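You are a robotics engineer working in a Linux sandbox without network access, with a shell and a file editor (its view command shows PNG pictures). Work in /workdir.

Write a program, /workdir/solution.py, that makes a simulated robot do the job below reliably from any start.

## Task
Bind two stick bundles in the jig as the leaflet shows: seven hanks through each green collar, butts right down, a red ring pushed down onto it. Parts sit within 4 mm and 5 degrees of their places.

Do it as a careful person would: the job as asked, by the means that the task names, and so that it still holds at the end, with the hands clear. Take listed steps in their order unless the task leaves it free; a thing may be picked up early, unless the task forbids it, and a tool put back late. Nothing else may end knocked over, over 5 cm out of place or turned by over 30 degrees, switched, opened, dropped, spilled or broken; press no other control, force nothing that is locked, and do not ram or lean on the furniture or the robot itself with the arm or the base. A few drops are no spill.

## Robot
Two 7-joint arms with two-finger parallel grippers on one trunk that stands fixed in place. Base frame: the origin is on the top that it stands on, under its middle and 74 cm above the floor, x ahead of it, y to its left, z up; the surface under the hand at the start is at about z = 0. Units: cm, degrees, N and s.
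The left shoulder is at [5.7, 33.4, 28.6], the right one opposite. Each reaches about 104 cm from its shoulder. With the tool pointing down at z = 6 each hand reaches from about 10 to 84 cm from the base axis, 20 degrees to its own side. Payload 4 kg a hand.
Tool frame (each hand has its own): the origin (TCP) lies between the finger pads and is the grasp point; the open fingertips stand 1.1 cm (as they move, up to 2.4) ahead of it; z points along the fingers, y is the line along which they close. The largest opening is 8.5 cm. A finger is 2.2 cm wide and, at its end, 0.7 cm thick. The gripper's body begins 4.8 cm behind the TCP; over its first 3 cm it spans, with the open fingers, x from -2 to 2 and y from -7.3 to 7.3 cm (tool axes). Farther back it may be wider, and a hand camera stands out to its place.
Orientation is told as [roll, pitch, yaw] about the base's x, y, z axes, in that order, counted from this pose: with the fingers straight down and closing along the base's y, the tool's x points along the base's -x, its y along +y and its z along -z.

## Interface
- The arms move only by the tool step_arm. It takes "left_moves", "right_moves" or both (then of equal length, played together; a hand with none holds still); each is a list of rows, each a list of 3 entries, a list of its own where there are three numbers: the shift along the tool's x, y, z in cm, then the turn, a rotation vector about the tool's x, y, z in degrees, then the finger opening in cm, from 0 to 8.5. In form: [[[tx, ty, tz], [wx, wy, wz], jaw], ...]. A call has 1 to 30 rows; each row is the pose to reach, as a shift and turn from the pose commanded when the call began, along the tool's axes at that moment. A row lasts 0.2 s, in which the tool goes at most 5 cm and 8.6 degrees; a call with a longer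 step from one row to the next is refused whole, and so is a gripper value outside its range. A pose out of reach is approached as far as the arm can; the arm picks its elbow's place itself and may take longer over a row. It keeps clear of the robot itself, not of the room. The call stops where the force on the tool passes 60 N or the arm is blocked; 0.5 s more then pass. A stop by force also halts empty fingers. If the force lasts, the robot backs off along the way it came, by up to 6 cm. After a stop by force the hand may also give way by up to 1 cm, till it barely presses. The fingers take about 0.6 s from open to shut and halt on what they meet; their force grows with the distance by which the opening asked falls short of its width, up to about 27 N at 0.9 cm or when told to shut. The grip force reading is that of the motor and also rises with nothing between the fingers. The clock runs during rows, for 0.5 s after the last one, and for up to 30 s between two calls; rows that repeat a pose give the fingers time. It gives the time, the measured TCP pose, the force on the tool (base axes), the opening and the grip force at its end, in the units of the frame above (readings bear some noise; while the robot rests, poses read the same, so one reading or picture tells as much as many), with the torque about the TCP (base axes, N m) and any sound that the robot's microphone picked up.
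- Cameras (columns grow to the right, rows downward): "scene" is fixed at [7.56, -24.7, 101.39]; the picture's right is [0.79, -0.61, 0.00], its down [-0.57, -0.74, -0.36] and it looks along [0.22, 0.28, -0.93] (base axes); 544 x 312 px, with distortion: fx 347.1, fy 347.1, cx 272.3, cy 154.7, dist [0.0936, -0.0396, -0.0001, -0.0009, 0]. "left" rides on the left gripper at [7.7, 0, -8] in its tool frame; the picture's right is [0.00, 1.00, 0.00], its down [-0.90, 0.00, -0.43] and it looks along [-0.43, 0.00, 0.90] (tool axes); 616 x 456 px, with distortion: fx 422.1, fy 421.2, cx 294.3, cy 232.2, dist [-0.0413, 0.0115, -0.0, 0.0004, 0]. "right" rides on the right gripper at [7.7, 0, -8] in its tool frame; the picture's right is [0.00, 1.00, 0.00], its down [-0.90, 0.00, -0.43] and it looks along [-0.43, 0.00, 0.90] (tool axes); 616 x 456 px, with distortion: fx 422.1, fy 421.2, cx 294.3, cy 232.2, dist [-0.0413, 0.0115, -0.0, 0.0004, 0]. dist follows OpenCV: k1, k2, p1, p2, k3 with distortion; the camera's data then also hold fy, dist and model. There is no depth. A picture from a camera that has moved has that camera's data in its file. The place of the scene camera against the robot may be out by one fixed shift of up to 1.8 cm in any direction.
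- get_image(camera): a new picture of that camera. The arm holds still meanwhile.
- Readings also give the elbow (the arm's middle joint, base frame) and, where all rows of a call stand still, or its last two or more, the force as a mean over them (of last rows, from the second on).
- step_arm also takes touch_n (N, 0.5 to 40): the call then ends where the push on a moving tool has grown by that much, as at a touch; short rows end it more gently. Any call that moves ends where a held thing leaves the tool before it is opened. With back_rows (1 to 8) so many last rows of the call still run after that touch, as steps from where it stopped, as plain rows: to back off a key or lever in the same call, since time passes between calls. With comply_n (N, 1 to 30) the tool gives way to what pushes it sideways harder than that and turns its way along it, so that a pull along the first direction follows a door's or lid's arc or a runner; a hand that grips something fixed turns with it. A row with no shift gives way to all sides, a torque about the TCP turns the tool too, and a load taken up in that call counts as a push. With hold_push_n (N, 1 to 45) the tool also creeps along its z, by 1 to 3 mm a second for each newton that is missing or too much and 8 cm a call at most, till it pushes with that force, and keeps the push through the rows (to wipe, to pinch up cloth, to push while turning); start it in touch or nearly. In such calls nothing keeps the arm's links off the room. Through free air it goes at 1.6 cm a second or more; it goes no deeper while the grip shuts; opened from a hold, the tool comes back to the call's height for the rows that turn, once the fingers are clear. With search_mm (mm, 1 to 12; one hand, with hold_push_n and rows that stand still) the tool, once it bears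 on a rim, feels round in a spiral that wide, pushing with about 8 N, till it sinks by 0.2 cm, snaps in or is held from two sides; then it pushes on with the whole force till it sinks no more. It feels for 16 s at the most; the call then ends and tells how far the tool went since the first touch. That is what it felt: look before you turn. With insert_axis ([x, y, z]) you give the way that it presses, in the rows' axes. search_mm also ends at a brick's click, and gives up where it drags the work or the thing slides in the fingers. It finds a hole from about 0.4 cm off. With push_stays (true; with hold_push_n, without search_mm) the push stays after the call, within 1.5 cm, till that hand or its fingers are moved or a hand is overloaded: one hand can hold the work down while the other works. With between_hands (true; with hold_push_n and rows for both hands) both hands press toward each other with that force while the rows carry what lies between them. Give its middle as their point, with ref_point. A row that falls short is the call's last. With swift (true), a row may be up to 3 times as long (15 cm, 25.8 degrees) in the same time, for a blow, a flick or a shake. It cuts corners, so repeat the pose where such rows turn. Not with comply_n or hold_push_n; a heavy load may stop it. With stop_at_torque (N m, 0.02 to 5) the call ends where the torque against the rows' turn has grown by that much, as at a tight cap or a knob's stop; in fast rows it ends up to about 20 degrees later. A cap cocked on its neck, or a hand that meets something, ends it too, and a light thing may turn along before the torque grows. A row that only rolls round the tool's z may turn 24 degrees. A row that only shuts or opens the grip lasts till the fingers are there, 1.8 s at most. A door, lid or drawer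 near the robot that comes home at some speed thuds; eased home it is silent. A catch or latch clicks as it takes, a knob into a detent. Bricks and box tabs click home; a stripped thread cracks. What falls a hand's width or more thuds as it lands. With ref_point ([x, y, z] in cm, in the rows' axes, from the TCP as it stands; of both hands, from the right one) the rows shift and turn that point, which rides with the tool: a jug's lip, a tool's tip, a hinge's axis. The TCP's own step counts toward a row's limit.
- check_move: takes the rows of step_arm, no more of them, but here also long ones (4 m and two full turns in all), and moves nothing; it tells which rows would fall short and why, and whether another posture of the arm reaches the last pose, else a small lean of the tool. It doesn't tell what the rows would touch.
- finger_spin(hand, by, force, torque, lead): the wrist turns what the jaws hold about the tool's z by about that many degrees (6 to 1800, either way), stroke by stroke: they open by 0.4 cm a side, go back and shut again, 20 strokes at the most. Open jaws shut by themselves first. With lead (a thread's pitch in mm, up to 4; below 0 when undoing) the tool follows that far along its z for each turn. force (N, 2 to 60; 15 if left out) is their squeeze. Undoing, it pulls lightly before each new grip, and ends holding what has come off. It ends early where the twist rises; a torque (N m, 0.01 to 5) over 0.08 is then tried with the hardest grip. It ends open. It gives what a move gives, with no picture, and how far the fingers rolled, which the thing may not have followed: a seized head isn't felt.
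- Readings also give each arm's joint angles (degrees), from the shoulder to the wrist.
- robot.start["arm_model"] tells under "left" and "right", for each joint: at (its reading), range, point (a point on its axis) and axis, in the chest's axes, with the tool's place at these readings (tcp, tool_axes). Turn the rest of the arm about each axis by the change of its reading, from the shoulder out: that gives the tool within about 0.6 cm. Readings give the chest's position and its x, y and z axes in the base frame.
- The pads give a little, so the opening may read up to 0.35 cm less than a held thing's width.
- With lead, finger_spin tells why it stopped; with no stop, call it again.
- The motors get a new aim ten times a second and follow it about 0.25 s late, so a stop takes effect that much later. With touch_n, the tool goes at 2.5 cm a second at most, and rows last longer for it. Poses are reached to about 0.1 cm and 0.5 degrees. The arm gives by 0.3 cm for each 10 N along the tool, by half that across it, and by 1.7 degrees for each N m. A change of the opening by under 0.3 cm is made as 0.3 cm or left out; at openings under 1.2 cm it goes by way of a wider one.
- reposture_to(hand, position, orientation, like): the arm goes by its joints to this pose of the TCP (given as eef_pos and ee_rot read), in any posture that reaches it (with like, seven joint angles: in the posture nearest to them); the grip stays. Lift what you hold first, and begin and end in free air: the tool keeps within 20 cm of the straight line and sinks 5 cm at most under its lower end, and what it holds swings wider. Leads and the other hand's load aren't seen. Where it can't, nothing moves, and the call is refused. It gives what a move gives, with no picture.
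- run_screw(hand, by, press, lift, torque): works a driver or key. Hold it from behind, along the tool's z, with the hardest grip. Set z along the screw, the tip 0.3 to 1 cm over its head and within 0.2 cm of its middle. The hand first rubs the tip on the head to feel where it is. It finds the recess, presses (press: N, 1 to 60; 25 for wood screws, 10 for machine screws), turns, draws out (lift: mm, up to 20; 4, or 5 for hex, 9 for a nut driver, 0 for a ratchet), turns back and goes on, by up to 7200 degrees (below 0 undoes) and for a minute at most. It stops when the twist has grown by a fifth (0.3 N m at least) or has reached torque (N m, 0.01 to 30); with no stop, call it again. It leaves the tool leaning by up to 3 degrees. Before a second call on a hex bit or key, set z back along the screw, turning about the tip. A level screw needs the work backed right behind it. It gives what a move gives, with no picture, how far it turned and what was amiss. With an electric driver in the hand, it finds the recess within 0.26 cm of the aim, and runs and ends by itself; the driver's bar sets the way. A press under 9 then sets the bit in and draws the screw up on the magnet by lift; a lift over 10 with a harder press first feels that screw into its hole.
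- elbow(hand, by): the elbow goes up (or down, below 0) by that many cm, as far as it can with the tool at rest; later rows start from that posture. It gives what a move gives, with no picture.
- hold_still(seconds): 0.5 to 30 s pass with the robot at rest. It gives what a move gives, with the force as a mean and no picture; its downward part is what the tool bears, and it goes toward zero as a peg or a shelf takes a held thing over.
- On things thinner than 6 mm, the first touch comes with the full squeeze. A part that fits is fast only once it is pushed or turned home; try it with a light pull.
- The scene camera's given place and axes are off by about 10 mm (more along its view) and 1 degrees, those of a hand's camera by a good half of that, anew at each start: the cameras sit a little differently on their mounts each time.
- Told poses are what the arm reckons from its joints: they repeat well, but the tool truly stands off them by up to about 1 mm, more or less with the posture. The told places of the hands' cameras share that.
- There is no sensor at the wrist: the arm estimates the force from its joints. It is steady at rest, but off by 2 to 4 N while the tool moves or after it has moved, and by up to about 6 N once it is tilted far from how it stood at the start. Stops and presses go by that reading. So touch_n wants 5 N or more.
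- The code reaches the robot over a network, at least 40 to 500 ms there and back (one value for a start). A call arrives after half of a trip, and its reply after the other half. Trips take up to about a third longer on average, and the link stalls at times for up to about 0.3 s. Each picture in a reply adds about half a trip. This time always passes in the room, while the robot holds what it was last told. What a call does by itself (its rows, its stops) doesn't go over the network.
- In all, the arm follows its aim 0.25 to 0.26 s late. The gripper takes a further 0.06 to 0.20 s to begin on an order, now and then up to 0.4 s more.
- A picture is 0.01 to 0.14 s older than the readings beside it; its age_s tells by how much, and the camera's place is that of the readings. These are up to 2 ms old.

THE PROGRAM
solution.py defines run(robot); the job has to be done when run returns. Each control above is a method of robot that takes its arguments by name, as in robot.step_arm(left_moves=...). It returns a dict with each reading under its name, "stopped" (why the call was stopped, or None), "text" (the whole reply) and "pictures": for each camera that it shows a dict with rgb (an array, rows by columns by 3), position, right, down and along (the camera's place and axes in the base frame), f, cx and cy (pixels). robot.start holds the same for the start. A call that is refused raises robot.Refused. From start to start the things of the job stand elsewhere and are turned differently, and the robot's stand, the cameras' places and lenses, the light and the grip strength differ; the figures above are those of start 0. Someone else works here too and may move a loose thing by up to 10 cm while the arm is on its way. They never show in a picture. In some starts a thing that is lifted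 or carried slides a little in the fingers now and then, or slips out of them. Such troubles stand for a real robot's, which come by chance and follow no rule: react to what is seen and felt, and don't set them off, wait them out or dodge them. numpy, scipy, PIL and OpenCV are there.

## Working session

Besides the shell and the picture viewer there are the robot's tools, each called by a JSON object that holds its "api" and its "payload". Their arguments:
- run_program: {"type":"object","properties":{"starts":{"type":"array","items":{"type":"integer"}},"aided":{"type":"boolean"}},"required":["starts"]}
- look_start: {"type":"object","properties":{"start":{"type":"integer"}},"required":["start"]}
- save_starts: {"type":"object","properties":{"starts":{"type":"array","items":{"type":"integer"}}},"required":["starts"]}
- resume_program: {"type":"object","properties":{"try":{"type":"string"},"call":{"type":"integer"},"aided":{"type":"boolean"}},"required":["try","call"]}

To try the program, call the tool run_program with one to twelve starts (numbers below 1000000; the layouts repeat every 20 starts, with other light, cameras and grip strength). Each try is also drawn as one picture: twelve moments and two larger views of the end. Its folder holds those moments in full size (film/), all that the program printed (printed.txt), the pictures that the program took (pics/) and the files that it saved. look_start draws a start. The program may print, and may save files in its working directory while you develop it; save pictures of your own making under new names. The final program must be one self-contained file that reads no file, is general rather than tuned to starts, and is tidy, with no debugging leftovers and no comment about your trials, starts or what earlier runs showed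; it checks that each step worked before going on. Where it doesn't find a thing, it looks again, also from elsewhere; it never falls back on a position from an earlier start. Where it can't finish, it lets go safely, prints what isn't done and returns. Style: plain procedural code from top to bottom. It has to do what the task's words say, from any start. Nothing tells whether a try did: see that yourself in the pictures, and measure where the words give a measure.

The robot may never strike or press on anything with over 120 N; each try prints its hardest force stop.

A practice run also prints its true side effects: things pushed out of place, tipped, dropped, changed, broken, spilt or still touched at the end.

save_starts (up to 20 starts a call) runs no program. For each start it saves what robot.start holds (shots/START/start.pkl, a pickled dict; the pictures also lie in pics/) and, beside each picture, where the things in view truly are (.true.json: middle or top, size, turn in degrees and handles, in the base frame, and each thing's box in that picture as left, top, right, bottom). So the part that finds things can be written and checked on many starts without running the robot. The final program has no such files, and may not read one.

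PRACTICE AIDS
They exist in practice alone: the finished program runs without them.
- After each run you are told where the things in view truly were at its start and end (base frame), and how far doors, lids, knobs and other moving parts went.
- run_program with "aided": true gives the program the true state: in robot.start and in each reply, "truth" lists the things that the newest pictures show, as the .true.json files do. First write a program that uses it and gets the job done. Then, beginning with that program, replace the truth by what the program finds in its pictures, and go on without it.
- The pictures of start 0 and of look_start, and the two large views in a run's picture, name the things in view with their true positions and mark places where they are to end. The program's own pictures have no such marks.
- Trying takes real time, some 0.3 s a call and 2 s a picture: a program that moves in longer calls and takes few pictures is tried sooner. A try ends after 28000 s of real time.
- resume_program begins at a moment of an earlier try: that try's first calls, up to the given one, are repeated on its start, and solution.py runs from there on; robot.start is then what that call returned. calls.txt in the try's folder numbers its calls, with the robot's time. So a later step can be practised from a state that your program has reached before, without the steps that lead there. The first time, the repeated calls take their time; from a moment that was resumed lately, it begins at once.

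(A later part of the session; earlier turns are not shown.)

```bash
cd /workdir; cat src/d_job.py
```

```text
# ---------------------------------------------------------------- getting to know the bench

def socket(side, z, jig=None):
    return at(bot.jig[side] if jig is None else jig, 0, SIDE[side] * SOCKET_Y, z)


def around(side, jig, bearing, radius):
    """A spot round a socket; bearing 90 is toward the middle of the jig, 180 toward the robot."""
    turn = np.radians(bearing)
    return at(jig, radius * np.cos(turn), SIDE[side] * (SOCKET_Y - radius * np.sin(turn)), 0)


def cell(side, jig, bearing):
    """The spot of a hank in its bundle; the centre one has no bearing."""
    return socket(side, 0, jig) if bearing is None else around(side, jig, bearing, CELL_PITCH - 0.08)


def hole(side, index):
    x, y = HOLES[index]
    return at(bot.rack[side], x, SIDE[side] * y, HOLE_FLOOR_Z)


def work_yaw(hand):
    """The yaw that turns the hand's camera toward the middle of the jig."""
    return 90 * SIDE[hand] + bot.jig[hand][2]


def views(hand, stations):
    """Pictures from stations (x, y toward the hand's own side, height, yaw to that side, pitch), one by one."""
    take_turn(hand)
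    if bot.jaw[hand] < 8.5:
        jaws(hand, 8.5)
    for x, y, height, yaw, pitch in stations:
        goal = view((x, y * SIDE[hand]), height, yaw * SIDE[hand], pitch)
        way = [lifted(bot.aim[hand], TRAVEL_Z), lifted(goal, TRAVEL_Z), goal]
        if reachable(hand, way):
            move(hand, *way)
            yield look(hand)


OVERVIEW = [(27, 2, 55, 90, 25), (27, 30, 55, 90, 25), (16, 14, 52, 120, 15), (14, -8, 55, 90, 25), (38, 10, 52, 90, 15)]
OUTSKIRTS = [(45, 24, 52, 90, 15), (40, 44, 52, 90, 10), (24, 48, 55, 90, 10), (18, 30, 52, 150, 10)]


def learn_jig(hand):
    """Finds the jig and calibrates the hand's camera on it."""
    bot.mount[hand] = np.zeros(6)
    jig = next((place for place in map(find_jig, views(hand, OVERVIEW + OUTSKIRTS)) if place is not None), None)
    if jig is None:
        raise Mishap('the jig was not found')
    x, y = jig[0], jig[1] * SIDE[hand]
    pics = list(views(hand, [(x, y + 2, 42, 20, 20), (x + 10, y + 2, 41, 90, 18), (x - 8, y + 2, 41, 90, 18),
                             (x, y + 5, 41, 170, 5), (x, y + 9, 40, 90, 0), (x, y + 5, 22, 90, 0)]))
    bot.jig[hand] = calibrate(hand, pics, jig)
    if bot.jig[hand] is None:
        raise Mishap('the views of the jig do not agree')


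def learn_rack(hand):
    near = at(bot.jig[hand], RACK_OFFSET[0], SIDE[hand] * RACK_OFFSET[1], 0) + [0, 0, bot.jig[hand][2]]
    x, y = near[0], near[1] * SIDE[hand]
    for pic in views(hand, [(x - 2, y - 2, 43, 90, 10), (x - 6, y, 48, 90, 20), (x + 5, y - 4, 48, 90, 15)]):
        bot.rack[hand] = find_rack(pic, near)
        if bot.rack[hand] is not None:
            return
    raise Mishap('the rack was not found')


def jig_in(pic):
    """The jig's place as this very picture has it, so that the errors of the arm's posture drop out."""
    place = refine(pic, JIG, bot.jig[pic.hand])
    return bot.jig[pic.hand] if place is None else place


def apart(a, b):
    """The level distance of two points."""
    return np.linalg.norm(a[:2] - b[:2])


def loose_bands(pics, kind):
    """The bands of a kind, as (centre, axis), but for those at a socket that has its collar."""
    return [(centre, axis) for centre, axis, quality in find_bands(pics, kind)
            if quality > (0.45 if axis[2] == 1 else 0.75)
            and all(apart(centre, socket(side, 0)) > 3 for side in bot.collars)]


def survey(side, kind):
    """Looks over the bench for the loose bands; returns the one of a kind that is handiest for a side."""
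    pics = []
    for hand, stations in product((side, OTHER[side]), (OVERVIEW, OUTSKIRTS)):
        pics += views(hand, stations)
        bot.bands = {name: loose_bands(pics, name) for name in HEIGHT}
        if bot.bands[kind]:
            take_turn(side)
            return max(bot.bands[kind], key=lambda band: band[0][1] * SIDE[side] + 100 * (
                min(apart(band[0], socket(side, 0)), apart(band[0], shelf(side))) < 3.5))
    raise NoWay(f'no loose {kind} was found')


# ---------------------------------------------------------------- handling bands

YAWS = np.arange(-60, 301, 15)
PITCHES = (0, -15, 15, -30, 30, -45, 45)
BAND_OPENING = 7.0
NUDGES = ((0, 0), (0, 0), (0, 0.15), (0, -0.15), (0.15, 0), (-0.15, 0))


def shelf(side):
    """A spot on the rack's top from which a ring can be taken from the side."""
    return at(bot.rack[side], 0, -6.5 * SIDE[side], RACK_Z)


def band_grip(kind, spot, yaw, pitch):
    """The pose that has a band, resting at the spot, between the ends of the pads."""
    pose = posed(spot, yaw, pitch)
    clear = 1.3 if kind == 'collar' else 0.45
    rise = clear + 0.9 * np.cos(np.radians(pitch)) + 1.1 * abs(np.sin(np.radians(pitch)))
    return shifted(pose, rise * UP - 1.2 * tool_axes(pose)[:, 2])


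def way_to_band(hand, kind, spot, angles, height):
    """The best way to a band's spot at one of the (yaw, pitch), with a last stop at a height above it."""
    grips = [band_grip(kind, spot, *pair) for pair in angles]
    ways = [[*way, grip] for grip in grips
            for way in routes(hand, shifted(grip, (height - 5) * UP - 5 * tool_axes(grip)[:, 2]))]
    return best_way(options(hand, ways, spot, 2.2, BAND_OPENING))[1]


def level_pitch(axis):
    """The pitch that levels a band whose axis is given in the tool's axes."""
    return -np.degrees(np.arctan(axis[0] / axis[2]))


def pick_band(hand, kind, band, angles):
    """Takes a band. Returns its centre and its axis in the tool's axes."""
    centre, axis = band
    spot = foot(kind, centre, axis)
    for floor in (0, RACK_Z):
        if abs(spot[2] - floor) < 0.8:
            centre, spot = centre + UP * (floor - spot[2]), spot + UP * (floor - spot[2])
    *way, grip = way_to_band(hand, kind, spot, angles, 9)
    jaws(hand, BAND_OPENING)
    move(hand, *way)
    seen, _, quality = fit_band([look(hand)], kind, centre, axis, (1, 1, 0))
    note('pick', kind, centre, axis, seen - centre, quality)
    if quality < 0.3 or apart(seen, centre) > 1.5:
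        raise Mishap(f'the {kind} is no longer where it was')
    grip = shifted(grip, seen - centre)
    bot.failed.append(grip)
    move(hand, shifted(grip, 3.5 * UP - 4 * (spot[2] > 5) * tool_axes(grip)[:, 2]))
    if not move(hand, grip, step=0.5, touch=8):
        if bot.aim[hand][2] > grip[2] + 0.6:
            raise Mishap(f'the fingers met something beside the {kind}')
        move(hand, shifted(bot.aim[hand], 0.2 * UP))
    grasp(hand, 4.3, 5.2)
    bot.failed.pop()
    bot.bands[kind] = [other for other in bot.bands[kind] if apart(other[0], centre) > 2]
    return in_tool(hand, seen), axis @ measured(hand)[1]


def held_band(hand, kind, centre):
    """Measures the band in the fingers and levels it. Returns its centre in the tool's axes, and the jig's place."""
    pic = look(hand)
    tilts = Rotation.from_rotvec(np.outer([0, -25, 25], measured(hand)[1][:, 1]), degrees=True).apply(UP)
    seen, axis, quality = max((fit_band([pic], kind, in_base(hand, centre), axis, (0.5, 0.5, 0.5), 8) for axis in tilts),
                              key=lambda fit: fit[2] + 0.5 * fit[1][2])
    centre, jig, pitch = in_tool(hand, seen), jig_in(pic), level_pitch(axis @ measured(hand)[1])
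    note('held', kind, centre, pitch - bot.aim[hand][4], quality)
    if quality < 0.4:
        raise Mishap(f'the {kind} could not be made out in the fingers')
    if abs(pitch - bot.aim[hand][4]) > 3:
        move(hand, [*bot.aim[hand][:4], pitch])
    return centre, jig


def let_go(hand):
    """Opens the fingers and draws them back from a band."""
    jaws(hand, BAND_OPENING)
    move(hand, shifted(bot.aim[hand], 2 * UP - 5 * tool_axes(bot.aim[hand])[:, 2]))


def set_band(hand, kind, centre, spot_on):
    """Sets the held band down on the spot that spot_on gives for the jig's place."""
    angles = product(SIDE[hand] * YAWS, [bot.aim[hand][4]])
    move(hand, *way_to_band(hand, kind, spot_on(bot.jig[hand]), angles, 11)[:-1])
    for nudge in NUDGES:
        hover = bot.aim[hand]
        centre, jig = held_band(hand, kind, centre)
        rest = spot_on(jig) + [*nudge, HEIGHT[kind] / 2]
        move(hand, steered(hand, centre, rest + 3.0 * UP))
        move(hand, steered(hand, centre, rest + 1.4 * UP), step=0.5, touch=6)
        move(hand, steered(hand, centre, rest - 0.6 * UP), step=0.12, touch=6)
        note('set', kind, in_base(hand, centre) - rest, bot.now['stopped'] is not None)
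        if in_base(hand, centre)[2] < rest[2] + 0.4:
            let_go(hand)
            return
        move(hand, lifted(bot.aim[hand], hover[2]), hover)
    raise Mishap(f'the {kind} would not go down to its place')


def lay_flat(hand, kind, band):
    """Takes a band that is tilted or awkward to reach, and lays it flat on a free spot before the jig."""
    take_turn(hand)
    axis = band[1]
    heading = np.degrees(np.arctan2(axis[1], axis[0]))
    yaws = SIDE[hand] * YAWS if axis[2] == 1 else yaws_along(hand, heading)
    angles = [(yaw, pitch) for yaw, pitch in product(yaws, PITCHES)
              if abs(level_pitch(axis @ tool_axes(posed(UP, yaw, pitch)))) < 50]
    centre, axis = pick_band(hand, kind, band, angles)
    move(hand, shifted(bot.aim[hand], 8 * UP))
    taken = [other for bands in bot.bands.values() for other, _ in bands]
    spot = max((at(bot.jig[hand], -9.5, y, 0) for y in (0, 4, -4, 8, -8, 12, -12)),
               key=lambda spot: min([10, apart(spot, ROBOT[0]) - 6] + [apart(spot, other) for other in taken]))
    move(hand, *way_to_band(hand, kind, spot, product(SIDE[hand] * YAWS, [level_pitch(axis)]), 9)[:-1])
    move(hand, steered(hand, centre, spot + 4.5 * UP))
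    move(hand, steered(hand, centre, spot), step=0.2, touch=6)
    let_go(hand)


def yaws_along(hand, heading):
    """The yaws within the hand's range at which its fingers close across a heading."""
    return [yaw for yaw in heading + 180 * np.arange(-3, 4) if YAWS[0] <= yaw * SIDE[hand] <= YAWS[-1]]


def bring_band(side, kind, band, spot_on):
    """Brings a loose band to a spot; one that lies badly is laid flat first, by whichever hand can."""
    if band[1][2] == 1:
        with suppress(NoWay):
            centre, _ = pick_band(side, kind, band, product(SIDE[side] * YAWS, PITCHES))
    if bot.held[side]:
        return set_band(side, kind, centre, spot_on)
    try:
        lay_flat(side, kind, band)
    except NoWay:
        put_back(side)
        lay_flat(OTHER[side], kind, band)
    raise Mishap(f'the {kind} had to be laid flat first')


def put_back(hand):
    """Sets what the hand holds down where it was taken from, and lets go."""
    if bot.held[hand]:
        origin = bot.origin[hand]
        front = at(bot.jig[hand], -7.5, SIDE[hand] * 12, TRAVEL_Z)
        move(hand, lifted(bot.aim[hand], TRAVEL_Z), front, lifted(origin, TRAVEL_Z), step=3)
        move(hand, lifted(origin, origin[2] + 5))
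        move(hand, origin, step=0.3, touch=6)
        jaws(hand, width(hand) + 2)
        move(hand, shifted(bot.aim[hand], 2 * UP - 5 * tool_axes(bot.aim[hand])[:, 2]))


# ---------------------------------------------------------------- step 1: the collars

def collar_error(hand):
    """How far the collar in the hand's socket is off its middle, seen from straight above; None if there is none."""
    pose = posed((0, 0, 0), work_yaw(hand), 12)
    pose = shifted(pose, socket(hand, 33) - tool_axes(pose) @ CAMERA)
    move(hand, lifted(bot.aim[hand], TRAVEL_Z), lifted(pose, TRAVEL_Z), pose)
    pic = look(hand)
    middle = socket(hand, LEDGE_Z + HEIGHT['collar'] / 2, jig_in(pic))
    centre, _, quality = fit_band([pic], 'collar', middle, UP, (0.5, 0.5, 0))
    note('collar', centre - middle, quality)
    return centre - middle if quality > 0.45 else None


def centre_collar(hand, error):
    """Takes hold of the collar in its socket and shifts it by its error."""
    grip = band_grip('collar', socket(hand, LEDGE_Z), work_yaw(hand), 0)
    along = tool_axes(grip)[:, 0]
    jaws(hand, BAND_OPENING)
    move(hand, shifted(grip, 12 * UP), shifted(grip, 3 * UP))
    move(hand, grip, step=0.5, touch=8)
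    grasp(hand, 4.3, 5.2)
    start = measured(hand)[0]
    move(hand, shifted(grip, 0.5 * UP))
    move(hand, steered(hand, np.zeros(3), start - along * (error @ along)), step=0.1, touch=6)
    let_go(hand)


def seat_collar(side):
    band = survey(side, 'collar')
    if apart(band[0], socket(side, 0)) > 0.6 or collar_error(side) is None:
        bring_band(side, 'collar', band, lambda jig: socket(side, LEDGE_Z, jig))
    for allowed in (0.12, 0.15, 0.25):
        error = collar_error(side)
        if error is None:
            break
        if np.linalg.norm(error) < allowed:
            bot.collars.append(side)
            return
        centre_collar(side, error)
    raise Mishap('the collar does not sit in the middle of its socket')


# ---------------------------------------------------------------- steps 2 and 3: the hanks

CELLS = (None, 30, 330, 90, 270, 150, 210)
HANK_GRIP_Z, CARRY_Z, RELEASE_Z = 25.2, 33.0, BUNDLE_TOP_Z + 2.6
HANK_OPENING = 3.0


def take_hank(hand):
    """Draws the nearest hank from the hand's rack. Once a hank has fallen, it is first set straight in its hole."""
    spot = hole(hand, bot.holes[hand][0]) * [1, 1, 0]
    for turn in (90, 0) if bot.shaken else (0,):
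        jaws(hand, 4.2)
        move(hand, lifted(bot.aim[hand], 30), posed(spot + 30 * UP, work_yaw(hand) + turn * SIDE[hand]))
        if not move(hand, spot + HANK_GRIP_Z * UP, step=0.6, touch=7):
            bot.shaken = True
            raise Mishap('the fingers met something beside a hank')
        if turn:
            jaws(hand, 1.4)
    bot.holes[hand].pop(0)
    bot.strays[hand].append(spot)
    grasp(hand, 0.7, 1.5)
    move(hand, spot + CARRY_Z * UP, step=2)


def carry_hank(hand, side):
    """Takes an upright hank out between the standing ones and holds it before a socket."""
    start, goal = bot.aim[hand], stand(hand, side)
    standing = KDTree(np.vstack([standing_hanks(), ROBOT[:1]])[:, :2])

    def cost(way):
        points = between([start, *way], 0.5, 90)[:, :2]
        return len(points) / 20 + (np.maximum(3 - standing.query(points)[0], 0) ** 2).sum()

    steps = [shifted(start, turned(heading)[:, 0] * length) for heading in range(0, 360, 30) for length in (0, 4, 8)]
    move(hand, *min(([step, np.r_[goal[0], step[1] + aside, goal[2:]], goal] for step in steps for aside in (0, -5, 5)),
                    key=cost), step=3)


def stand(hand, side):
    """The pose in which a hand holds a hank before a socket."""
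    return posed(around(side, bot.jig[hand], 180, 7.5) + CARRY_Z * UP, work_yaw(hand))


def held_hank(hand):
    """Measures the hank in the fingers and sets it upright. Returns its butt in the tool's axes, and the jig's place."""
    for _ in range(3):
        pic = look(hand)
        butt, down, clarity = fit_hank(pic, *measured(hand), HANK_GRIP_Z - HOLE_FLOOR_Z)
        if clarity > 3:
            butt, pitch = in_tool(hand, butt), level_pitch(down @ measured(hand)[1])
< truncated lines 347-374 >
...  note('hank stayed up', width(hand))
        move(hand, *way[::-1], start, step=1.6)
    raise Mishap('a hank would not go into its cell')


def search_hank(spot):
    """Looks for a fallen hank round a spot. Returns its top and the direction to its butt, or None."""
    def look_round(place, offsets):
        hand = 'left' if place[1] > 0 else 'right'
        x, y = np.clip(place[0], 24, 42), abs(place[1])
        for pic in views(hand, [(x + dx, y + dy, 50, 90, 18) for dx, dy in offsets]):
            blank_out(pic, standing_hanks())
            yield pic

    pics = list(look_round(spot, ((0, 0), (10, 8), (-10, 8), (-10, -12), (10, -12))))
    found = find_hank(pics, spot)
    if found is None or found[2] < 0.75:
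        middle = spot if found is None else found[0] + found[1] * HANK_LENGTH / 2
        pics += look_round(middle, ((-8, -2), (0, 15), (15, 0), (0, -17)))
        found = find_hank(pics, spot)
    bot.bands = {kind: loose_bands(pics, kind) for kind in HEIGHT}
    park(bot.working)
    return found and found[:2]


def approach(hand, way, opening):
    """Follows a way to a fallen hank, feeling for the last of it, and shuts the fingers on it."""
    take_turn(hand)
    jaws(hand, opening)
    bot.failed.append(way[-1])
    move(hand, *way[:-1])
    if not move(hand, way[-1], step=0.4, touch=7):
        if np.linalg.norm((bot.aim[hand] - way[-1])[:3]) > 0.6:
            raise Mishap('the fingers met something beside a fallen hank')
        move(hand, shifted(bot.aim[hand], -0.15 * tool_axes(way[-1])[:, 2]))
    grasp(hand, 0.7, 1.5)
    bot.failed.pop()


def take_by_top(side, top, down):
    """Takes a hank that stands or leans by its top end. Returns the hand."""
    choices = []
    for hand in SIDE:
        grips = [pointing(top + 0.5 * down, yaw, down) for yaw in SIDE[hand] * YAWS]
        ways = [[*way, grip] for grip in grips for way in routes(hand, shifted(grip, -5 * down))]
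        choices += options(hand, ways, top - 3 * UP, 0, HANK_OPENING, 4 * (hand != side))
    hand, way = best_way(choices)
    approach(hand, way, HANK_OPENING)
    upright = posed((top + HANK_LENGTH * down) * [1, 1, 0] + CARRY_Z * UP, bot.aim[hand][3])
    move(hand, shifted(bot.aim[hand], 3.5 * UP), upright, step=2)
    return hand


def take_by_shaft(side, top, down):
    """Takes a lying hank across its shaft and hands its top end to the other hand. Returns that hand."""
    choices = []
    for hand, length in product(SIDE, (12.5, 10, 15, 17.5, 20, 22)):
        spot, ways = top + length * down, []
        spot[2] = max(spot[2], HANK_R)
        for yaw, lean in product(yaws_along(hand, np.degrees(np.arctan2(down[1], down[0]))), (0, -15, 15)):
            pose = posed(spot, yaw, np.degrees(np.arctan(down[2] / (down @ turned(yaw))[0])) * -1 + lean)
            ahead = tool_axes(pose)[:, 2]
            grip = lifted(shifted(pose, -1.5 * ahead), 0.2 - 2.4 * ahead[2] + 1.1 * np.hypot(*ahead[:2]))
            ways += [[*way, grip] for way in routes(hand, shifted(grip, -5 * ahead))]
        choices += options(hand, ways, spot - HANK_R * UP, 0, HANK_OPENING, abs(length - 12) / 8 + 4 * (hand == side))
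    hand, way = best_way(choices)
    approach(hand, way, HANK_OPENING)
    top, down = in_tool(hand, top) * [1, 0, 1], down @ measured(hand)[1] * [1, 0, 1]
    move(hand, shifted(bot.aim[hand], 6 * UP), step=1.5)
    return hand_over(hand, top, down)


def hand_over(giver, top, down):
    """Holds a hank (top and direction in the giver's axes) aslant, so that the other hand can take its top end."""
    taker, slant = OTHER[giver], np.degrees(np.arctan2(down[0], down[2]))
    meeting, along = np.array([28, 0, 47.0]), np.array([0, SIDE[giver], -1]) / np.sqrt(2)
    pose = posed(meeting, 90 * SIDE[giver], -45 - slant) if slant < 0 else posed(meeting, 270 * SIDE[giver], 45 - slant)
    pose = shifted(pose, -tool_axes(pose) @ top)
    lowest = min(in_base(giver, end)[2] for end in (top, top + HANK_LENGTH * down)) - bot.aim[giver][2]
    high = lifted(bot.aim[giver], BUNDLE_TOP_Z + 4 - lowest)
    level = posed([meeting[0], 8 * SIDE[giver], high[2]], high[3], np.copysign(90, slant) - slant)
    move(giver, high, level, [*level[:3], pose[3]], [*level[:2], 40, *pose[3:]], pose, step=3)
    grip = pointing(in_base(giver, top) + 0.3 * along, 180 * SIDE[taker], along)
    jaws(taker, 6.5)
    way = [posed((meeting[0], 18 * SIDE[taker], 42), grip[3]), shifted(grip, -11 * along)]
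    move(taker, *way, shifted(grip, -5 * along))
    try:
        if not move(taker, grip, step=0.5, touch=12):
            raise Mishap('the fingers met the hank as it was handed over')
        grasp(taker, 0.7, 1.5)
    except Mishap:
        move(taker, *way[::-1])
        park(taker)
        raise
    jaws(giver, 4)
    move(giver, shifted(pose, -9 * tool_axes(pose)[:, 2]))
    take_turn(taker)
    before = stand(taker, taker)
    move(taker, [*before[:2], grip[2]], lifted(before, grip[2]), before, step=3)
    return taker


def take_fallen(side, top, down):
    """Takes a hank that has fallen and holds it upright. Returns the hand."""
    if down[2] < -0.64:
        with suppress(NoWay):
            hand = take_by_top(side, top, down)
    if not any(bot.held.values()):
        hand = take_by_shaft(side, top, down)
    empty = min(set(range(len(HOLES))) - set(bot.holes[hand]), default=0)
    bot.origin[hand] = posed(hole(hand, empty) * [1, 1, 0] + HANK_GRIP_Z * UP, work_yaw(hand))
    return hand


def add_hank(side):
    """Adds a hank to a bundle: a fallen one if it can be had, else the next from the rack."""
    hand, strays = side, bot.strays[side]
    free = [bearing for bearing in CELLS if bearing not in bot.cells[side]]
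    if strays:
        bot.shaken = True
        found = search_hank(strays[-1])
        if not found and not bot.holes[side] and apart(strays[-1], socket(side, 0)) > BORE_R:
            places = (at(bot.jig[side], x, y, 0) for x, y in ((-8, 15), (-8, -15), (10, 30), (10, -30)))
            found = next(filter(None, map(search_hank, places)), None)
        note('EVENT found', found)
        top, down = found or (strays[-1] * [1, 1, 0] + BUNDLE_TOP_Z * UP, -UP)
        butt = top + HANK_LENGTH * down
        if apart(butt, socket(side, 0)) < BORE_R and down[2] < -0.98 and top[2] < BUNDLE_TOP_Z + 1:
            bot.cells[side].append(min(free, key=lambda bearing: apart(butt, cell(side, bot.jig[side], bearing))))
            strays.pop()
            return
        if found:
            strays[-1] = (top + butt) / 2
            with suppress(NoWay):
                hand = take_fallen(side, top, down)
    if not bot.held[hand]:
        if not bot.holes[side]:
            raise NoWay('a fallen hank could not be ' + ('reached' if found else 'found'))
        take_turn(side)
        take_hank(side)
    bearing = free[0] if hand == side or free[0] is None else free[-1]
    carry_hank(hand, side)
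    set_hank(hand, side, bearing)
    strays.pop()
    bot.cells[side].append(bearing)


# ---------------------------------------------------------------- step 4: the rings

def ring_angles(hand, turn):
    """The yaw and pitch of a hand that comes from its own side, turned by so much to come from the front."""
    return work_yaw(hand) - SIDE[hand] * turn, 62


def ring_pose(hand, centre, lean, target):
    """The present pose, leaned by a rotation vector and shifted to have the held ring's centre at the target."""
    axes = Rotation.from_rotvec(lean, degrees=True).as_matrix() @ tool_axes(bot.aim[hand])
    roll, pitch, yaw = Rotation.from_matrix(axes * [-1, 1, -1]).as_euler('xyz', degrees=True)
    return shifted(posed(target, yaw, pitch, roll), bot.aim[hand][:3] - measured(hand)[0] - axes @ centre)


def thread_ring(hand, centre):
    """Hooks the tilted ring behind the tips on one side, draws them in and lowers it over the others.

    Where it lands on a tip, it begins from another side. Returns its centre in the tool's axes, and the jig's place.
    """
    for bearing, swing in ((120, 0.4), (195, 0.4), (150, 0.7), (210, 0.7), (90, 0.7), (240, 0.5)):
        centre, jig = held_band(hand, 'ring', centre)
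        tips = socket(hand, BUNDLE_TOP_Z + HEIGHT['ring'] / 2, jig)
        low = around(hand, jig, bearing, 1) - socket(hand, 0, jig)
        back, *way = [ring_pose(hand, centre, tilt * np.cross(UP, low), tips + out * low + up * UP)
                      for out, up, tilt in ((0, 2.5, 0), (1.1, 1.2, 15), (1.1, 0, 15), (-swing, -0.1, 15),
                                            (-swing, -0.9, 15), (0, -1.8, 0), (0, -3, 0))]
        move(hand, way[0])
        free = move(hand, *way[1:], step=0.15, touch=7)
        note('thread', swing, bearing, free, in_base(hand, centre) - tips, bot.now[hand + '_force'])
        if free:
            return centre, jig
        move(hand, lifted(bot.aim[hand], way[0][2]), back)
    raise Mishap('the ring would not go over the bundle')


def side_view(hand, z, turn=30):
    """A picture of the hand's bundle from the side, with the fingers pointing at a height on it."""
    pose = band_grip('ring', socket(hand, z), *ring_angles(hand, turn))
    pose = shifted(pose, -12 * tool_axes(pose)[:, 2])
    if apart(pose, bot.aim[hand]) > 13 or abs(pose[4] - bot.aim[hand][4]) > 20:
        move(hand, lifted(bot.aim[hand], TRAVEL_Z), lifted(pose, TRAVEL_Z))
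    with suppress(Mishap):
        move(hand, pose)
    return look(hand)


def ring_on_bundle(hand, z):
    """The height of a ring round the hand's bundle, looked for near a height; None if there is none."""
    pic = side_view(hand, z)
    return ring_height(pic, socket(hand, 0, jig_in(pic)))


def take_ring_again(side, height):
    """Takes a ring that has slipped onto a bundle, clear of any hank that it has shut out."""
    pics = [side_view(side, height, turn) for turn in (0, 30)]
    centre = fit_band(pics, 'ring', socket(side, height + HEIGHT['ring'] / 2), UP, (1, 1, 1))[0]
    centre[2] = max(centre[2], COLLAR_TOP_Z + HEIGHT['ring'] / 2 + 0.2)
    angles = [ring_angles(side, turn) for turn in (30, 15, 0, -15, -30)]
    for pair in sorted(angles, key=lambda pair: abs((centre - socket(side, 0)) @ turned(pair[0])[:, 1]) // 0.3):
        with suppress(NoWay):
            return pick_band(side, 'ring', (centre, UP), [pair])[0]
    raise NoWay('the ring on the bundle could not be reached')


def take_ring(side):
    """Takes a loose ring from the side, by way of the rack's top. Returns its centre in the tool's axes."""
    band = survey(side, 'ring')
    if apart(band[0], shelf(side)) > 2 or band[1][2] < 1:
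        bring_band(side, 'ring', band, lambda jig: shelf(side))
        park(side)
        band = (shelf(side) + UP * HEIGHT['ring'] / 2, UP)
    return pick_band(side, 'ring', band, [ring_angles(side, turn) for turn in (0, 10, 20)])[0]


def straighten(side):
    """Gathers a bundle's tips over the middle of its socket from two sides, so that no hank is left leaning."""
    top = socket(side, BUNDLE_TOP_Z + 0.5)
    jaws(side, 7.5)
    for turn, across in ((90, 3.85), (0, 3.5)):
        pose = posed(top, work_yaw(side) + turn * SIDE[side])
        move(side, lifted(bot.aim[side], 32), lifted(pose, 32))
        if not move(side, pose, step=0.6, touch=10):
            raise Mishap('the fingers met the tips of the bundle')
        jaws(side, across)
        note('straighten', width(side), bot.now[side + '_force'], bot.now[side + '_finger_force'])
        jaws(side, 7.5)


def fit_ring(side):
    """Puts a ring over a bundle, unless one is round it already, and pushes it down onto the collar."""
    half, angles, jig = HEIGHT['ring'] / 2, ring_angles(side, 30), bot.jig[side]
    jaws(side, 8.5)
    park(side)
    height = ring_on_bundle(side, 17)
    centre = take_ring(side) if height is None else take_ring_again(side, height)
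    bot.origin[side] = band_grip('ring', shelf(side), *ring_angles(side, 10))
    if height is None or height > COLLAR_TOP_Z + 2:
        above = band_grip('ring', socket(side, BUNDLE_TOP_Z + 1.5), *angles)
        move(side, lifted(bot.aim[side], TRAVEL_Z), lifted(above, TRAVEL_Z), above)
        centre, jig = thread_ring(side, centre)
    seat = socket(side, COLLAR_TOP_Z + half, jig)
    if move(side, steered(side, centre, seat + UP), step=0.7, touch=12):
        move(side, steered(side, centre, seat - 0.8 * UP), step=0.1, touch=10)
    note('ring down', in_base(side, centre) - seat, bot.now['stopped'] is not None)
    jaws(side, 8.5)
    height = ring_on_bundle(side, COLLAR_TOP_Z)
    if height is None or height > COLLAR_TOP_Z + 0.6:
        raise Mishap('the ring does not rest on the collar')
    bot.rings.append(side)


# ---------------------------------------------------------------- the job

def clear_hands():
    """After a mishap: sets down what the hands hold and takes them aside."""
    for hand in sorted(SIDE, key=lambda hand: bot.held[hand]):
        for action in (put_back, park):
            with suppress(Mishap):
                action(hand)


def attempt(step, side, tries=8):
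    """Does a step, and begins it again after a mishap or a picture that no fit can be made to."""
    for count in range(tries):
        try:
            take_turn(side)
            return step(side)
        except (Mishap, ValueError) as mishap:
            note('MISHAP', step.__name__, side, mishap)
            if isinstance(mishap, Slip) and step is add_hank:
                bot.strays[side][-1] = bot.aim[bot.working][:3]
            clear_hands()
            if count == tries - 1:
                raise


def run(robot):
    bot.robot, bot.now, bot.working, bot.collars, bot.rings = robot, robot.start, None, [], []
    bot.aim, bot.sent, bot.origin, bot.mount, bot.jig, bot.rack = {}, {}, {}, {}, {}, {}
    bot.jaw, bot.held, bot.failed, bot.shaken = dict.fromkeys(SIDE, 8.5), dict.fromkeys(SIDE, 0), [], False
    bot.holes = {side: list(range(len(HOLES))) for side in SIDE}
    bot.cells, bot.strays = {side: [] for side in SIDE}, {side: [] for side in SIDE}
    bot.bands = {kind: [] for kind in HEIGHT}
    try:
        for hand in SIDE:
            take_bearings(hand)
            park(hand)
        for hand in SIDE:
            attempt(learn_jig, hand)
            attempt(learn_rack, hand)
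        for side in ('right', 'left'):
            attempt(seat_collar, side)
        for side in ('left', 'right'):
            attempt(add_hank, side)
        for side in ('right', 'left'):
            for _ in range(6):
                attempt(add_hank, side)
        for side in ('left', 'right'):
            attempt(fit_ring, side)
        park(bot.working)
        print('Both bundles are bound.')
    except (Mishap, ValueError) as mishap:
        print(f'Stopped: {mishap}.')
        for side in SIDE:
            print(f'Not done on the {side}: {int(side not in bot.collars)} collar, '
                  f'{len(CELLS) - len(bot.cells[side])} hanks, {int(side not in bot.rings)} ring.')
```

```bash
cd /workdir; sed -n 335,380p src/d_job.py; echo ------; cat src/a_head.py; cat src/c_motion.py
```

```text
def stand(hand, side):
    """The pose in which a hand holds a hank before a socket."""
    return posed(around(side, bot.jig[hand], 180, 7.5) + CARRY_Z * UP, work_yaw(hand))


def held_hank(hand):
    """Measures the hank in the fingers and sets it upright. Returns its butt in the tool's axes, and the jig's place."""
    for _ in range(3):
        pic = look(hand)
        butt, down, clarity = fit_hank(pic, *measured(hand), HANK_GRIP_Z - HOLE_FLOOR_Z)
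        if clarity > 3:
            butt, pitch = in_tool(hand, butt), level_pitch(down @ measured(hand)[1])
            if abs(pitch - bot.aim[hand][4]) > 1:
                move(hand, [*bot.aim[hand][:4], pitch])
            return butt, jig_in(pic)
        move(hand, shifted(bot.aim[hand], [-1.5, -1.5 * SIDE[hand], 0]))
    raise Mishap('the hank could not be made out in the fingers')


def set_hank(hand, side, bearing):
    """Brings the held hank round the bundle, feeds it into its cell and lets it down."""
    last = 180 if bearing is None else bearing
    for nudge in NUDGES:
        start = bot.aim[hand]
        butt, jig = held_hank(hand)
        target = cell(side, jig, bearing) + [*nudge, 0]
        spots = [around(side, jig, b, 4.8) for b in np.linspace(180, last, abs(last - 180) // 30 + 1)]
        way = [steered(hand, butt, spot + (COLLAR_TOP_Z + 2.4) * UP) for spot in spots + [target]]
        move(hand, *way, step=1.6)
        low = steered(hand, butt, target)
        low[2] = RELEASE_Z + 1.1 * abs(np.sin(np.radians(low[4])))
        entered = move(hand, low, step=0.16, touch=6)
        note('hank in', hand, bearing, butt, in_base(hand, butt) - target, entered, bot.now[hand + '_force'])
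        if entered:
            jaws(hand, 2.2)
            if jaws(hand, 0) < 0.3:
                move(hand, lifted(bot.aim[hand], 31))
                return
            bot.held[hand] = width(hand)
            note('hank stayed up', width(hand))
        move(hand, *way[::-1], start, step=1.6)
    raise Mishap('a hank would not go into its cell')


def search_hank(spot):
    """Looks for a fallen hank round a spot. Returns its top and the direction to its butt, or None."""
------
"""Bind two stick bundles in the jig: collars, centre hanks, outer hanks, rings.

Lengths are in cm and angles in degrees. A hand's pose is (x, y, z, yaw, pitch, roll), a place on the
table is (x, y, yaw). Collars and rings are "bands". Each hand serves the socket and the rack on its
own side, and helps the other with a part that has fallen.
"""
from contextlib import suppress
from itertools import combinations, product
from types import SimpleNamespace

import cv2
import numpy as np
from scipy.ndimage import gaussian_filter1d, map_coordinates, maximum_filter
from scipy.optimize import least_squares, minimize
from scipy.spatial import KDTree
from scipy.spatial.transform import Rotation

# The robot.
SIDE = {'left': 1, 'right': -1}
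OTHER = {'left': 'right', 'right': 'left'}
CAMERA = np.array([7.7, 0, -8])
CAMERA_TILT = 25.7
UPPER_ARM, FOREARM, WRIST = 42.0, 31.4, 31.0
TRAVEL_Z, TABLE_EDGE_X = 34.0, -9.0
UP = np.array([0, 0, 1.0])

# The jig, the racks and the parts.
SOCKET_Y, RIM_Z, LEDGE_Z, FLOOR_Z, CELL_PITCH = 7.0, 4.15, 3.4, 1.2, 1.37
RACK_OFFSET, RACK_Z, HOLE_FLOOR_Z = (5.0, 26.0), 4.0, 0.8
HOLES = [(2.5, -7.5), (-2.5, -5), (2.5, -2.5), (-2.5, 0), (2.5, 2.5), (-2.5, 5), (2.5, 7.5)]
BAND_R, BORE_R, BAND_BEVEL = 2.35, 2.07, 0.3
HEIGHT = {'collar': 2.8, 'ring': 1.6}
HANK_LENGTH, HANK_R, TIES = 25.0, 0.6, (7.8, 15.33)
COLLAR_TOP_Z = LEDGE_Z + HEIGHT['collar']
BUNDLE_TOP_Z = FLOOR_Z + HANK_LENGTH

bot = SimpleNamespace()


class Mishap(Exception):
    """A step went wrong and has to be begun again."""


class Slip(Mishap):
    """The part has left the fingers."""


class NoWay(Mishap):
    """A part can't be found or reached as things stand."""


# ---------------------------------------------------------------- moving

def posed(point, yaw, pitch=0.0, roll=0.0):
    return np.array([*point, yaw, pitch, roll], float)


def pointing(point, yaw, direction):
    """The pose with the fingers along a direction."""
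    x, y, z = direction @ turned(yaw)
    return posed(point, yaw, np.degrees(np.arctan2(-x, -z)), np.degrees(np.arcsin(y)))


def tool_axes(pose):
    return Rotation.from_euler('xyz', pose[..., [5, 4, 3]], degrees=True).as_matrix() * [-1, 1, -1]


def measured(hand):
    """The tool's point and axes as the arm reads them."""
    turn = Rotation.from_euler('xyz', bot.now[hand + '_ee_rot'], degrees=True)
    return np.array(bot.now[hand + '_eef_pos']), turn.as_matrix() * [-1, 1, -1]


def take_bearings(hand):
    """Makes the pose that the arm reads the one that moves begin from."""
    roll, pitch, yaw = bot.now[hand + '_ee_rot']
    bot.sent[hand] = measured(hand)
    bot.aim[hand] = posed(bot.sent[hand][0], yaw, pitch, roll)


def width(hand):
    return bot.now[hand + '_gripper_width']


def between(poses, step, turn):
    """Poses along the straight lines through the given ones, without the first."""
    rows = [max(np.linalg.norm(change[:3]) / step, abs(change[3:]).sum() / turn) for change in np.diff(poses, axis=0)]
    return np.concatenate([np.linspace(a, b, int(count) + 2)[1:] for a, b, count in zip(poses, poses[1:], rows)])


def rows_for(hand, way):
    point, axes = bot.sent[hand]
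    return {hand + '_moves': [[((pose[:3] - point) @ axes).tolist(),
                               Rotation.from_matrix(axes.T @ tool_axes(pose)).as_rotvec(degrees=True).tolist(),
                               bot.jaw[hand]] for pose in way]}


def astray(hand, pose):
    """How far the tool is off a pose, in units of what is normal."""
    point, axes = measured(hand)
    return np.maximum(np.linalg.norm(point - pose[..., :3], axis=-1) / 0.3,
                      np.linalg.norm(axes - tool_axes(pose), axis=(-1, -2)) / 0.025)


def order(control, **arguments):
    try:
        return getattr(bot.robot, control)(**arguments)
    except bot.robot.Refused as refusal:
        raise Mishap(f'{control} was refused: {refusal}') from refusal


def play(hand, way, **until):
    """One call of the arm along the way. Keeps track of the commanded pose; tells whether it got there."""
    bot.now = order('step_arm', **rows_for(hand, way), **until)
    reached = way[-1]
    short = 'out of reach' in bot.now['text'] and astray(hand, reached) > 1
    if bot.now['stopped'] or short:
        line = between([bot.aim[hand], *way], 0.05, 0.2)
        reached = line[astray(hand, line).argmin()]
    bot.aim[hand], bot.sent[hand] = reached, measured(hand) if short else (reached[:3], tool_axes(reached))
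    if bot.held[hand] and width(hand) < 0.5 * bot.held[hand]:
        bot.held[hand] = 0
        raise Slip('the part slipped out of the fingers')
    if short:
        raise Mishap('the arm could not reach its pose')
    return not bot.now['stopped']


def move(hand, *poses, step=4.0, touch=None):
    """Goes through the poses; short ones keep the angles before them. With touch (N), False tells of one."""
    full = [bot.aim[hand]]
    for pose in poses:
        full.append(np.array([*pose, *full[-1][len(pose):]], float))
    way = between(full, step, 8)
    for first in range(0, len(way), 30):
        if not play(hand, way[first:first + 30], **({'touch_n': touch} if touch else {})):
            if touch:
                return False
            raise Mishap(bot.now['stopped'])
    if not touch and astray(hand, way[-1]) > 1:
        note('ASTRAY', hand, astray(hand, way[-1]))
        bot.sent[hand] = measured(hand)
        play(hand, way[-1:])
    return True


def shifted(pose, shift):
    return pose + posed(shift, 0)


def lifted(pose, z):
    return shifted(pose, UP * max(0, z - pose[2]))


def jaws(hand, opening):
    """Sets the opening and returns the width reached."""
    bot.jaw[hand], bot.held[hand] = float(opening), 0
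    play(hand, [bot.aim[hand]])
    return width(hand)


def grasp(hand, least, most):
    """Shuts the fingers on a part whose width has to lie between least and most."""
    opening = bot.jaw[hand]
    if not least < jaws(hand, 0) < most:
        jaws(hand, opening)
        raise Mishap('the fingers did not close on the part')
    bot.held[hand], bot.origin[hand] = width(hand), bot.aim[hand]


def in_tool(hand, point):
    origin, axes = measured(hand)
    return (point - origin) @ axes


def in_base(hand, point):
    origin, axes = measured(hand)
    return origin + axes @ point


def steered(hand, point, target):
    """The pose that brings a point of the tool to the target, at the present angles."""
    return shifted(bot.aim[hand], target - in_base(hand, point))


def look(hand):
    return prepare(order('get_image', camera=hand)['pictures'][hand], hand)


def view(target, height, yaw, pitch):
    """The pose in which the camera looks at a spot of the table from a height."""
    axes = tool_axes(posed((0, 0, 0), yaw, pitch))
    along = axes @ [-np.sin(np.radians(CAMERA_TILT)), 0, np.cos(np.radians(CAMERA_TILT))]
    return posed([*target[:2], 0] + along * height / along[2] - axes @ CAMERA, yaw, pitch)


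def park(hand):
    """Raises the hand, takes it aside and sets the arm in its elbow-up posture."""
    home = posed((38, 42 * SIDE[hand], 44), 90 * SIDE[hand])
    for pose in (lifted(bot.aim[hand], 37), home):
        with suppress(Mishap):
            move(hand, pose)
        with suppress(Mishap):
            bot.now = order('reposture_to', hand=hand, position=home[:3].tolist(), orientation=[0, 0, home[3]],
                            like=[-16, 3, 0, 80, 0, 98, 106])
            if not bot.now['stopped']:
                bot.aim[hand], bot.sent[hand] = home, (home[:3], tool_axes(home))
                return
            take_bearings(hand)
    if astray(hand, home) > 5:
        raise Mishap('the arm could not be taken aside')


def reachable(hand, way):
    reply = order('check_move', **rows_for(hand, between([bot.aim[hand], *way], 40, 100)))
    if 'every row is in reach' not in reply['text']:
        note('CHECK', hand, way[-1], reply['text'][:300])
    return 'every row is in reach' in reply['text']


def take_turn(hand):
    """Clears the work area for a hand."""
    if bot.working == OTHER[hand]:
        park(OTHER[hand])
    bot.working = hand


# ---------------------------------------------------------------- keeping clear of things

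def rod(a, b, radius):
    """A rod as a row of balls (x, y, z, radius)."""
    points = np.linspace(a, b, int(np.linalg.norm(np.subtract(a, b)) / radius) + 2)
    return np.column_stack([points, np.full(len(points), radius)])


def hand_shape(opening):
    """The hand with its camera and its wrist as balls, in the tool's axes."""
    pad, tip = opening / 2, 2.4 - opening / 9
    half = np.array([(0.5, pad + 0.4, tip - 0.6, 0.7), (-0.5, pad + 0.4, tip - 0.6, 0.7), (0, pad + 0.9, tip - 2.2, 1.2),
                     (0, 2.4 + 0.37 * opening, -2.8, 2.0), (0, 4.4 + opening / 9, -6.7, 2.2), (5.8, 2.6, -15.5, 2.6)])
    return np.concatenate([half, half * [1, -1, 1, 1], rod((0, 0, -12), (0, 0, -27), 3.9),
                           [(0, 0, -8, 3.0), (-4, 0, -10.2, 2.6), (7.9, 0, -10, 2.2), (0, 0, -WRIST, 5.5)]])


ROBOT = np.concatenate([rod((0, 0, 0), (0, 0, 3), 5.8), rod((4.5, 0, 10), (-8, 0, 10), 3.5),
                        rod((1, 0, 10), (-13, 0, 66), 2.6)] + [rod((6, y, 0), (6, y, 29), 5.5) for y in (-33, 33)])


def standing_hanks():
    """The hanks in the racks and in the sockets, as balls."""
    things = [np.zeros((0, 4))]
    for side in SIDE:
        things += [np.linspace([*hole(side, i) + 3 * UP, 0.8], [*hole(side, i) + [0.8, 0, 24.5], 1.5], 30)
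                   for i in bot.holes[side]]
        things += [np.linspace([*cell(side, bot.jig[side], bearing) + 5 * UP, 0.8],
                               [*cell(side, bot.jig[side], bearing) + 26 * UP, 1.1], 30) for bearing in bot.cells[side]]
    return np.concatenate(things)


def obstacles(hand, spot, bare):
    """What the hand has to keep clear of when it works at a spot; low things don't count for a bare way round it."""
    jig = bot.jig[hand]
    things = [rod(at(jig, x, -12, 0), at(jig, x, 12, 0), 1.3) for x in (-3, 3)]
    for side in SIDE:
        things += [[(*socket(side, 1.5, jig), 3.4), (*socket(side, 4, jig), 2.7)]]
        things += [rod(at(bot.rack[side], x, -7.5, 1.6), at(bot.rack[side], x, 7.5, 1.6), 2.5) for x in (-2.3, 2.3)]
    things += [[(*centre - 0.5 * UP, 2.6)] for bands in bot.bands.values() for centre, _ in bands]
    things = np.concatenate(things)
    matter = (np.linalg.norm(things[:, :2] - spot[:2], axis=1) >= bare) & (things[:, 2] + things[:, 3] > spot[2] + 0.8)
    y = 33 * SIDE[OTHER[hand]]
    return np.concatenate([things[matter], standing_hanks(), ROBOT, rod((6, y, 29), (8, y, 70), 5.5)])


def margins(hand, poses, shape, things):
    """How far, at the worst of the poses, the arm keeps from things, from the leaflet and from its joints' ends."""
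    axes, shoulder = tool_axes(poses), np.array([6, 33 * SIDE[hand], 28.6])
    wrist = poses[:, :3] - WRIST * axes[:, :, 2]
    span = np.linalg.norm(wrist - shoulder, axis=1, keepdims=True)
    out = (wrist - shoulder) / span
    normal = np.cross(UP, out) / np.linalg.norm(out[:, :2], axis=1, keepdims=True)
    cosine = np.clip((UPPER_ARM ** 2 + span ** 2 - FOREARM ** 2) / (2 * UPPER_ARM * span), -1, 1)
    elbow = shoulder + UPPER_ARM * (cosine * out + np.sqrt(1 - cosine ** 2) * np.cross(out, normal))
    hinge = np.cross(wrist - elbow, axes[:, :, 2])

    def angle(a, b):
        return np.degrees(np.arctan2(np.linalg.norm(np.cross(a, b), axis=1), (a * b).sum(1)))

    bend = angle(wrist - elbow, axes[:, :, 2])
    joints = [span - 25, 70.5 - span, (bend - 10) / 4, (118 - bend) / 4, (130 - angle(hinge, normal)) / 4,
              np.maximum(165 - angle(hinge, -axes[:, :, 1]), 0) / 4]
    balls = np.concatenate([poses[:, None, :3] + shape[:, :3] @ axes.transpose(0, 2, 1),
                            np.linspace(wrist, elbow, 6, axis=1)[:, 1:]], 1).reshape(-1, 3)
    radii = np.tile(np.r_[shape[:, 3], [5.0] * 5], len(poses))
    distance, nearest = KDTree(things[:, :3]).query(balls, 10)
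    ahead = (balls - [*bot.jig[hand][:2], 0]) @ turned(bot.jig[hand][2])
    leaflet = np.maximum(0.87 * (10.5 - ahead[:, 0]) + 0.5 * ahead[:, 2], ahead[:, 2] - 28)
    return np.array([((distance - things[nearest, 3]).min(1) - radii).min(), (leaflet - radii).min(),
                     *map(np.min, joints)])


def routes(hand, goal):
    """Ways to a pose: up to a low or a high level, across directly or by the front of the jig, and down."""
    front = posed(at(bot.jig[hand], -5, SIDE[hand] * SOCKET_Y, 0), 90 * SIDE[hand], goal[4])
    return [[lifted(bot.aim[hand], z), *[lifted(pose, z) for pose in via], lifted(goal, z), goal]
            for z, via in ((13, []), (TRAVEL_Z, []), (TRAVEL_Z, [front]))]


def options(hand, ways, spot, bare, opening, dislike=0.0):
    """The clear ones among a hand's ways to work at a spot, as (cost, hand, way)."""
    things, shape, clear = obstacles(hand, spot, bare), hand_shape(opening), []
    for way in ways:
        gaps = margins(hand, between([bot.aim[hand], *way], 3, 12), shape, things)
        yaw, pitch, roll = way[-1][3:]
        plainness = np.hypot(pitch, roll) / 30 + abs(yaw - 90 * SIDE[hand]) / 100 + len(way) / 4
        plainness += way[0][2] / 8 if bot.held[hand] else 0
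        failures = sum(np.linalg.norm((way[-1] - pose) * [1, 1, 1, 0.05, 0.1, 0.1]) < 2 for pose in bot.failed)
        if gaps.min() > -0.3:
            clear.append(((np.maximum(2.5 - gaps, 0) ** 2).sum() + plainness + 3 * failures + dislike, hand, way))
    return clear


def best_way(choices):
    """The hand and the way of the cheapest option that is in the arm's reach."""
    for cost, hand, way in sorted(choices, key=lambda choice: choice[0])[:15]:
        note('way', hand, len(choices), len(way), way[0][2], way[-1], cost)
        if reachable(hand, way):
            return hand, way
    raise NoWay('there is no clear way to the part')
```

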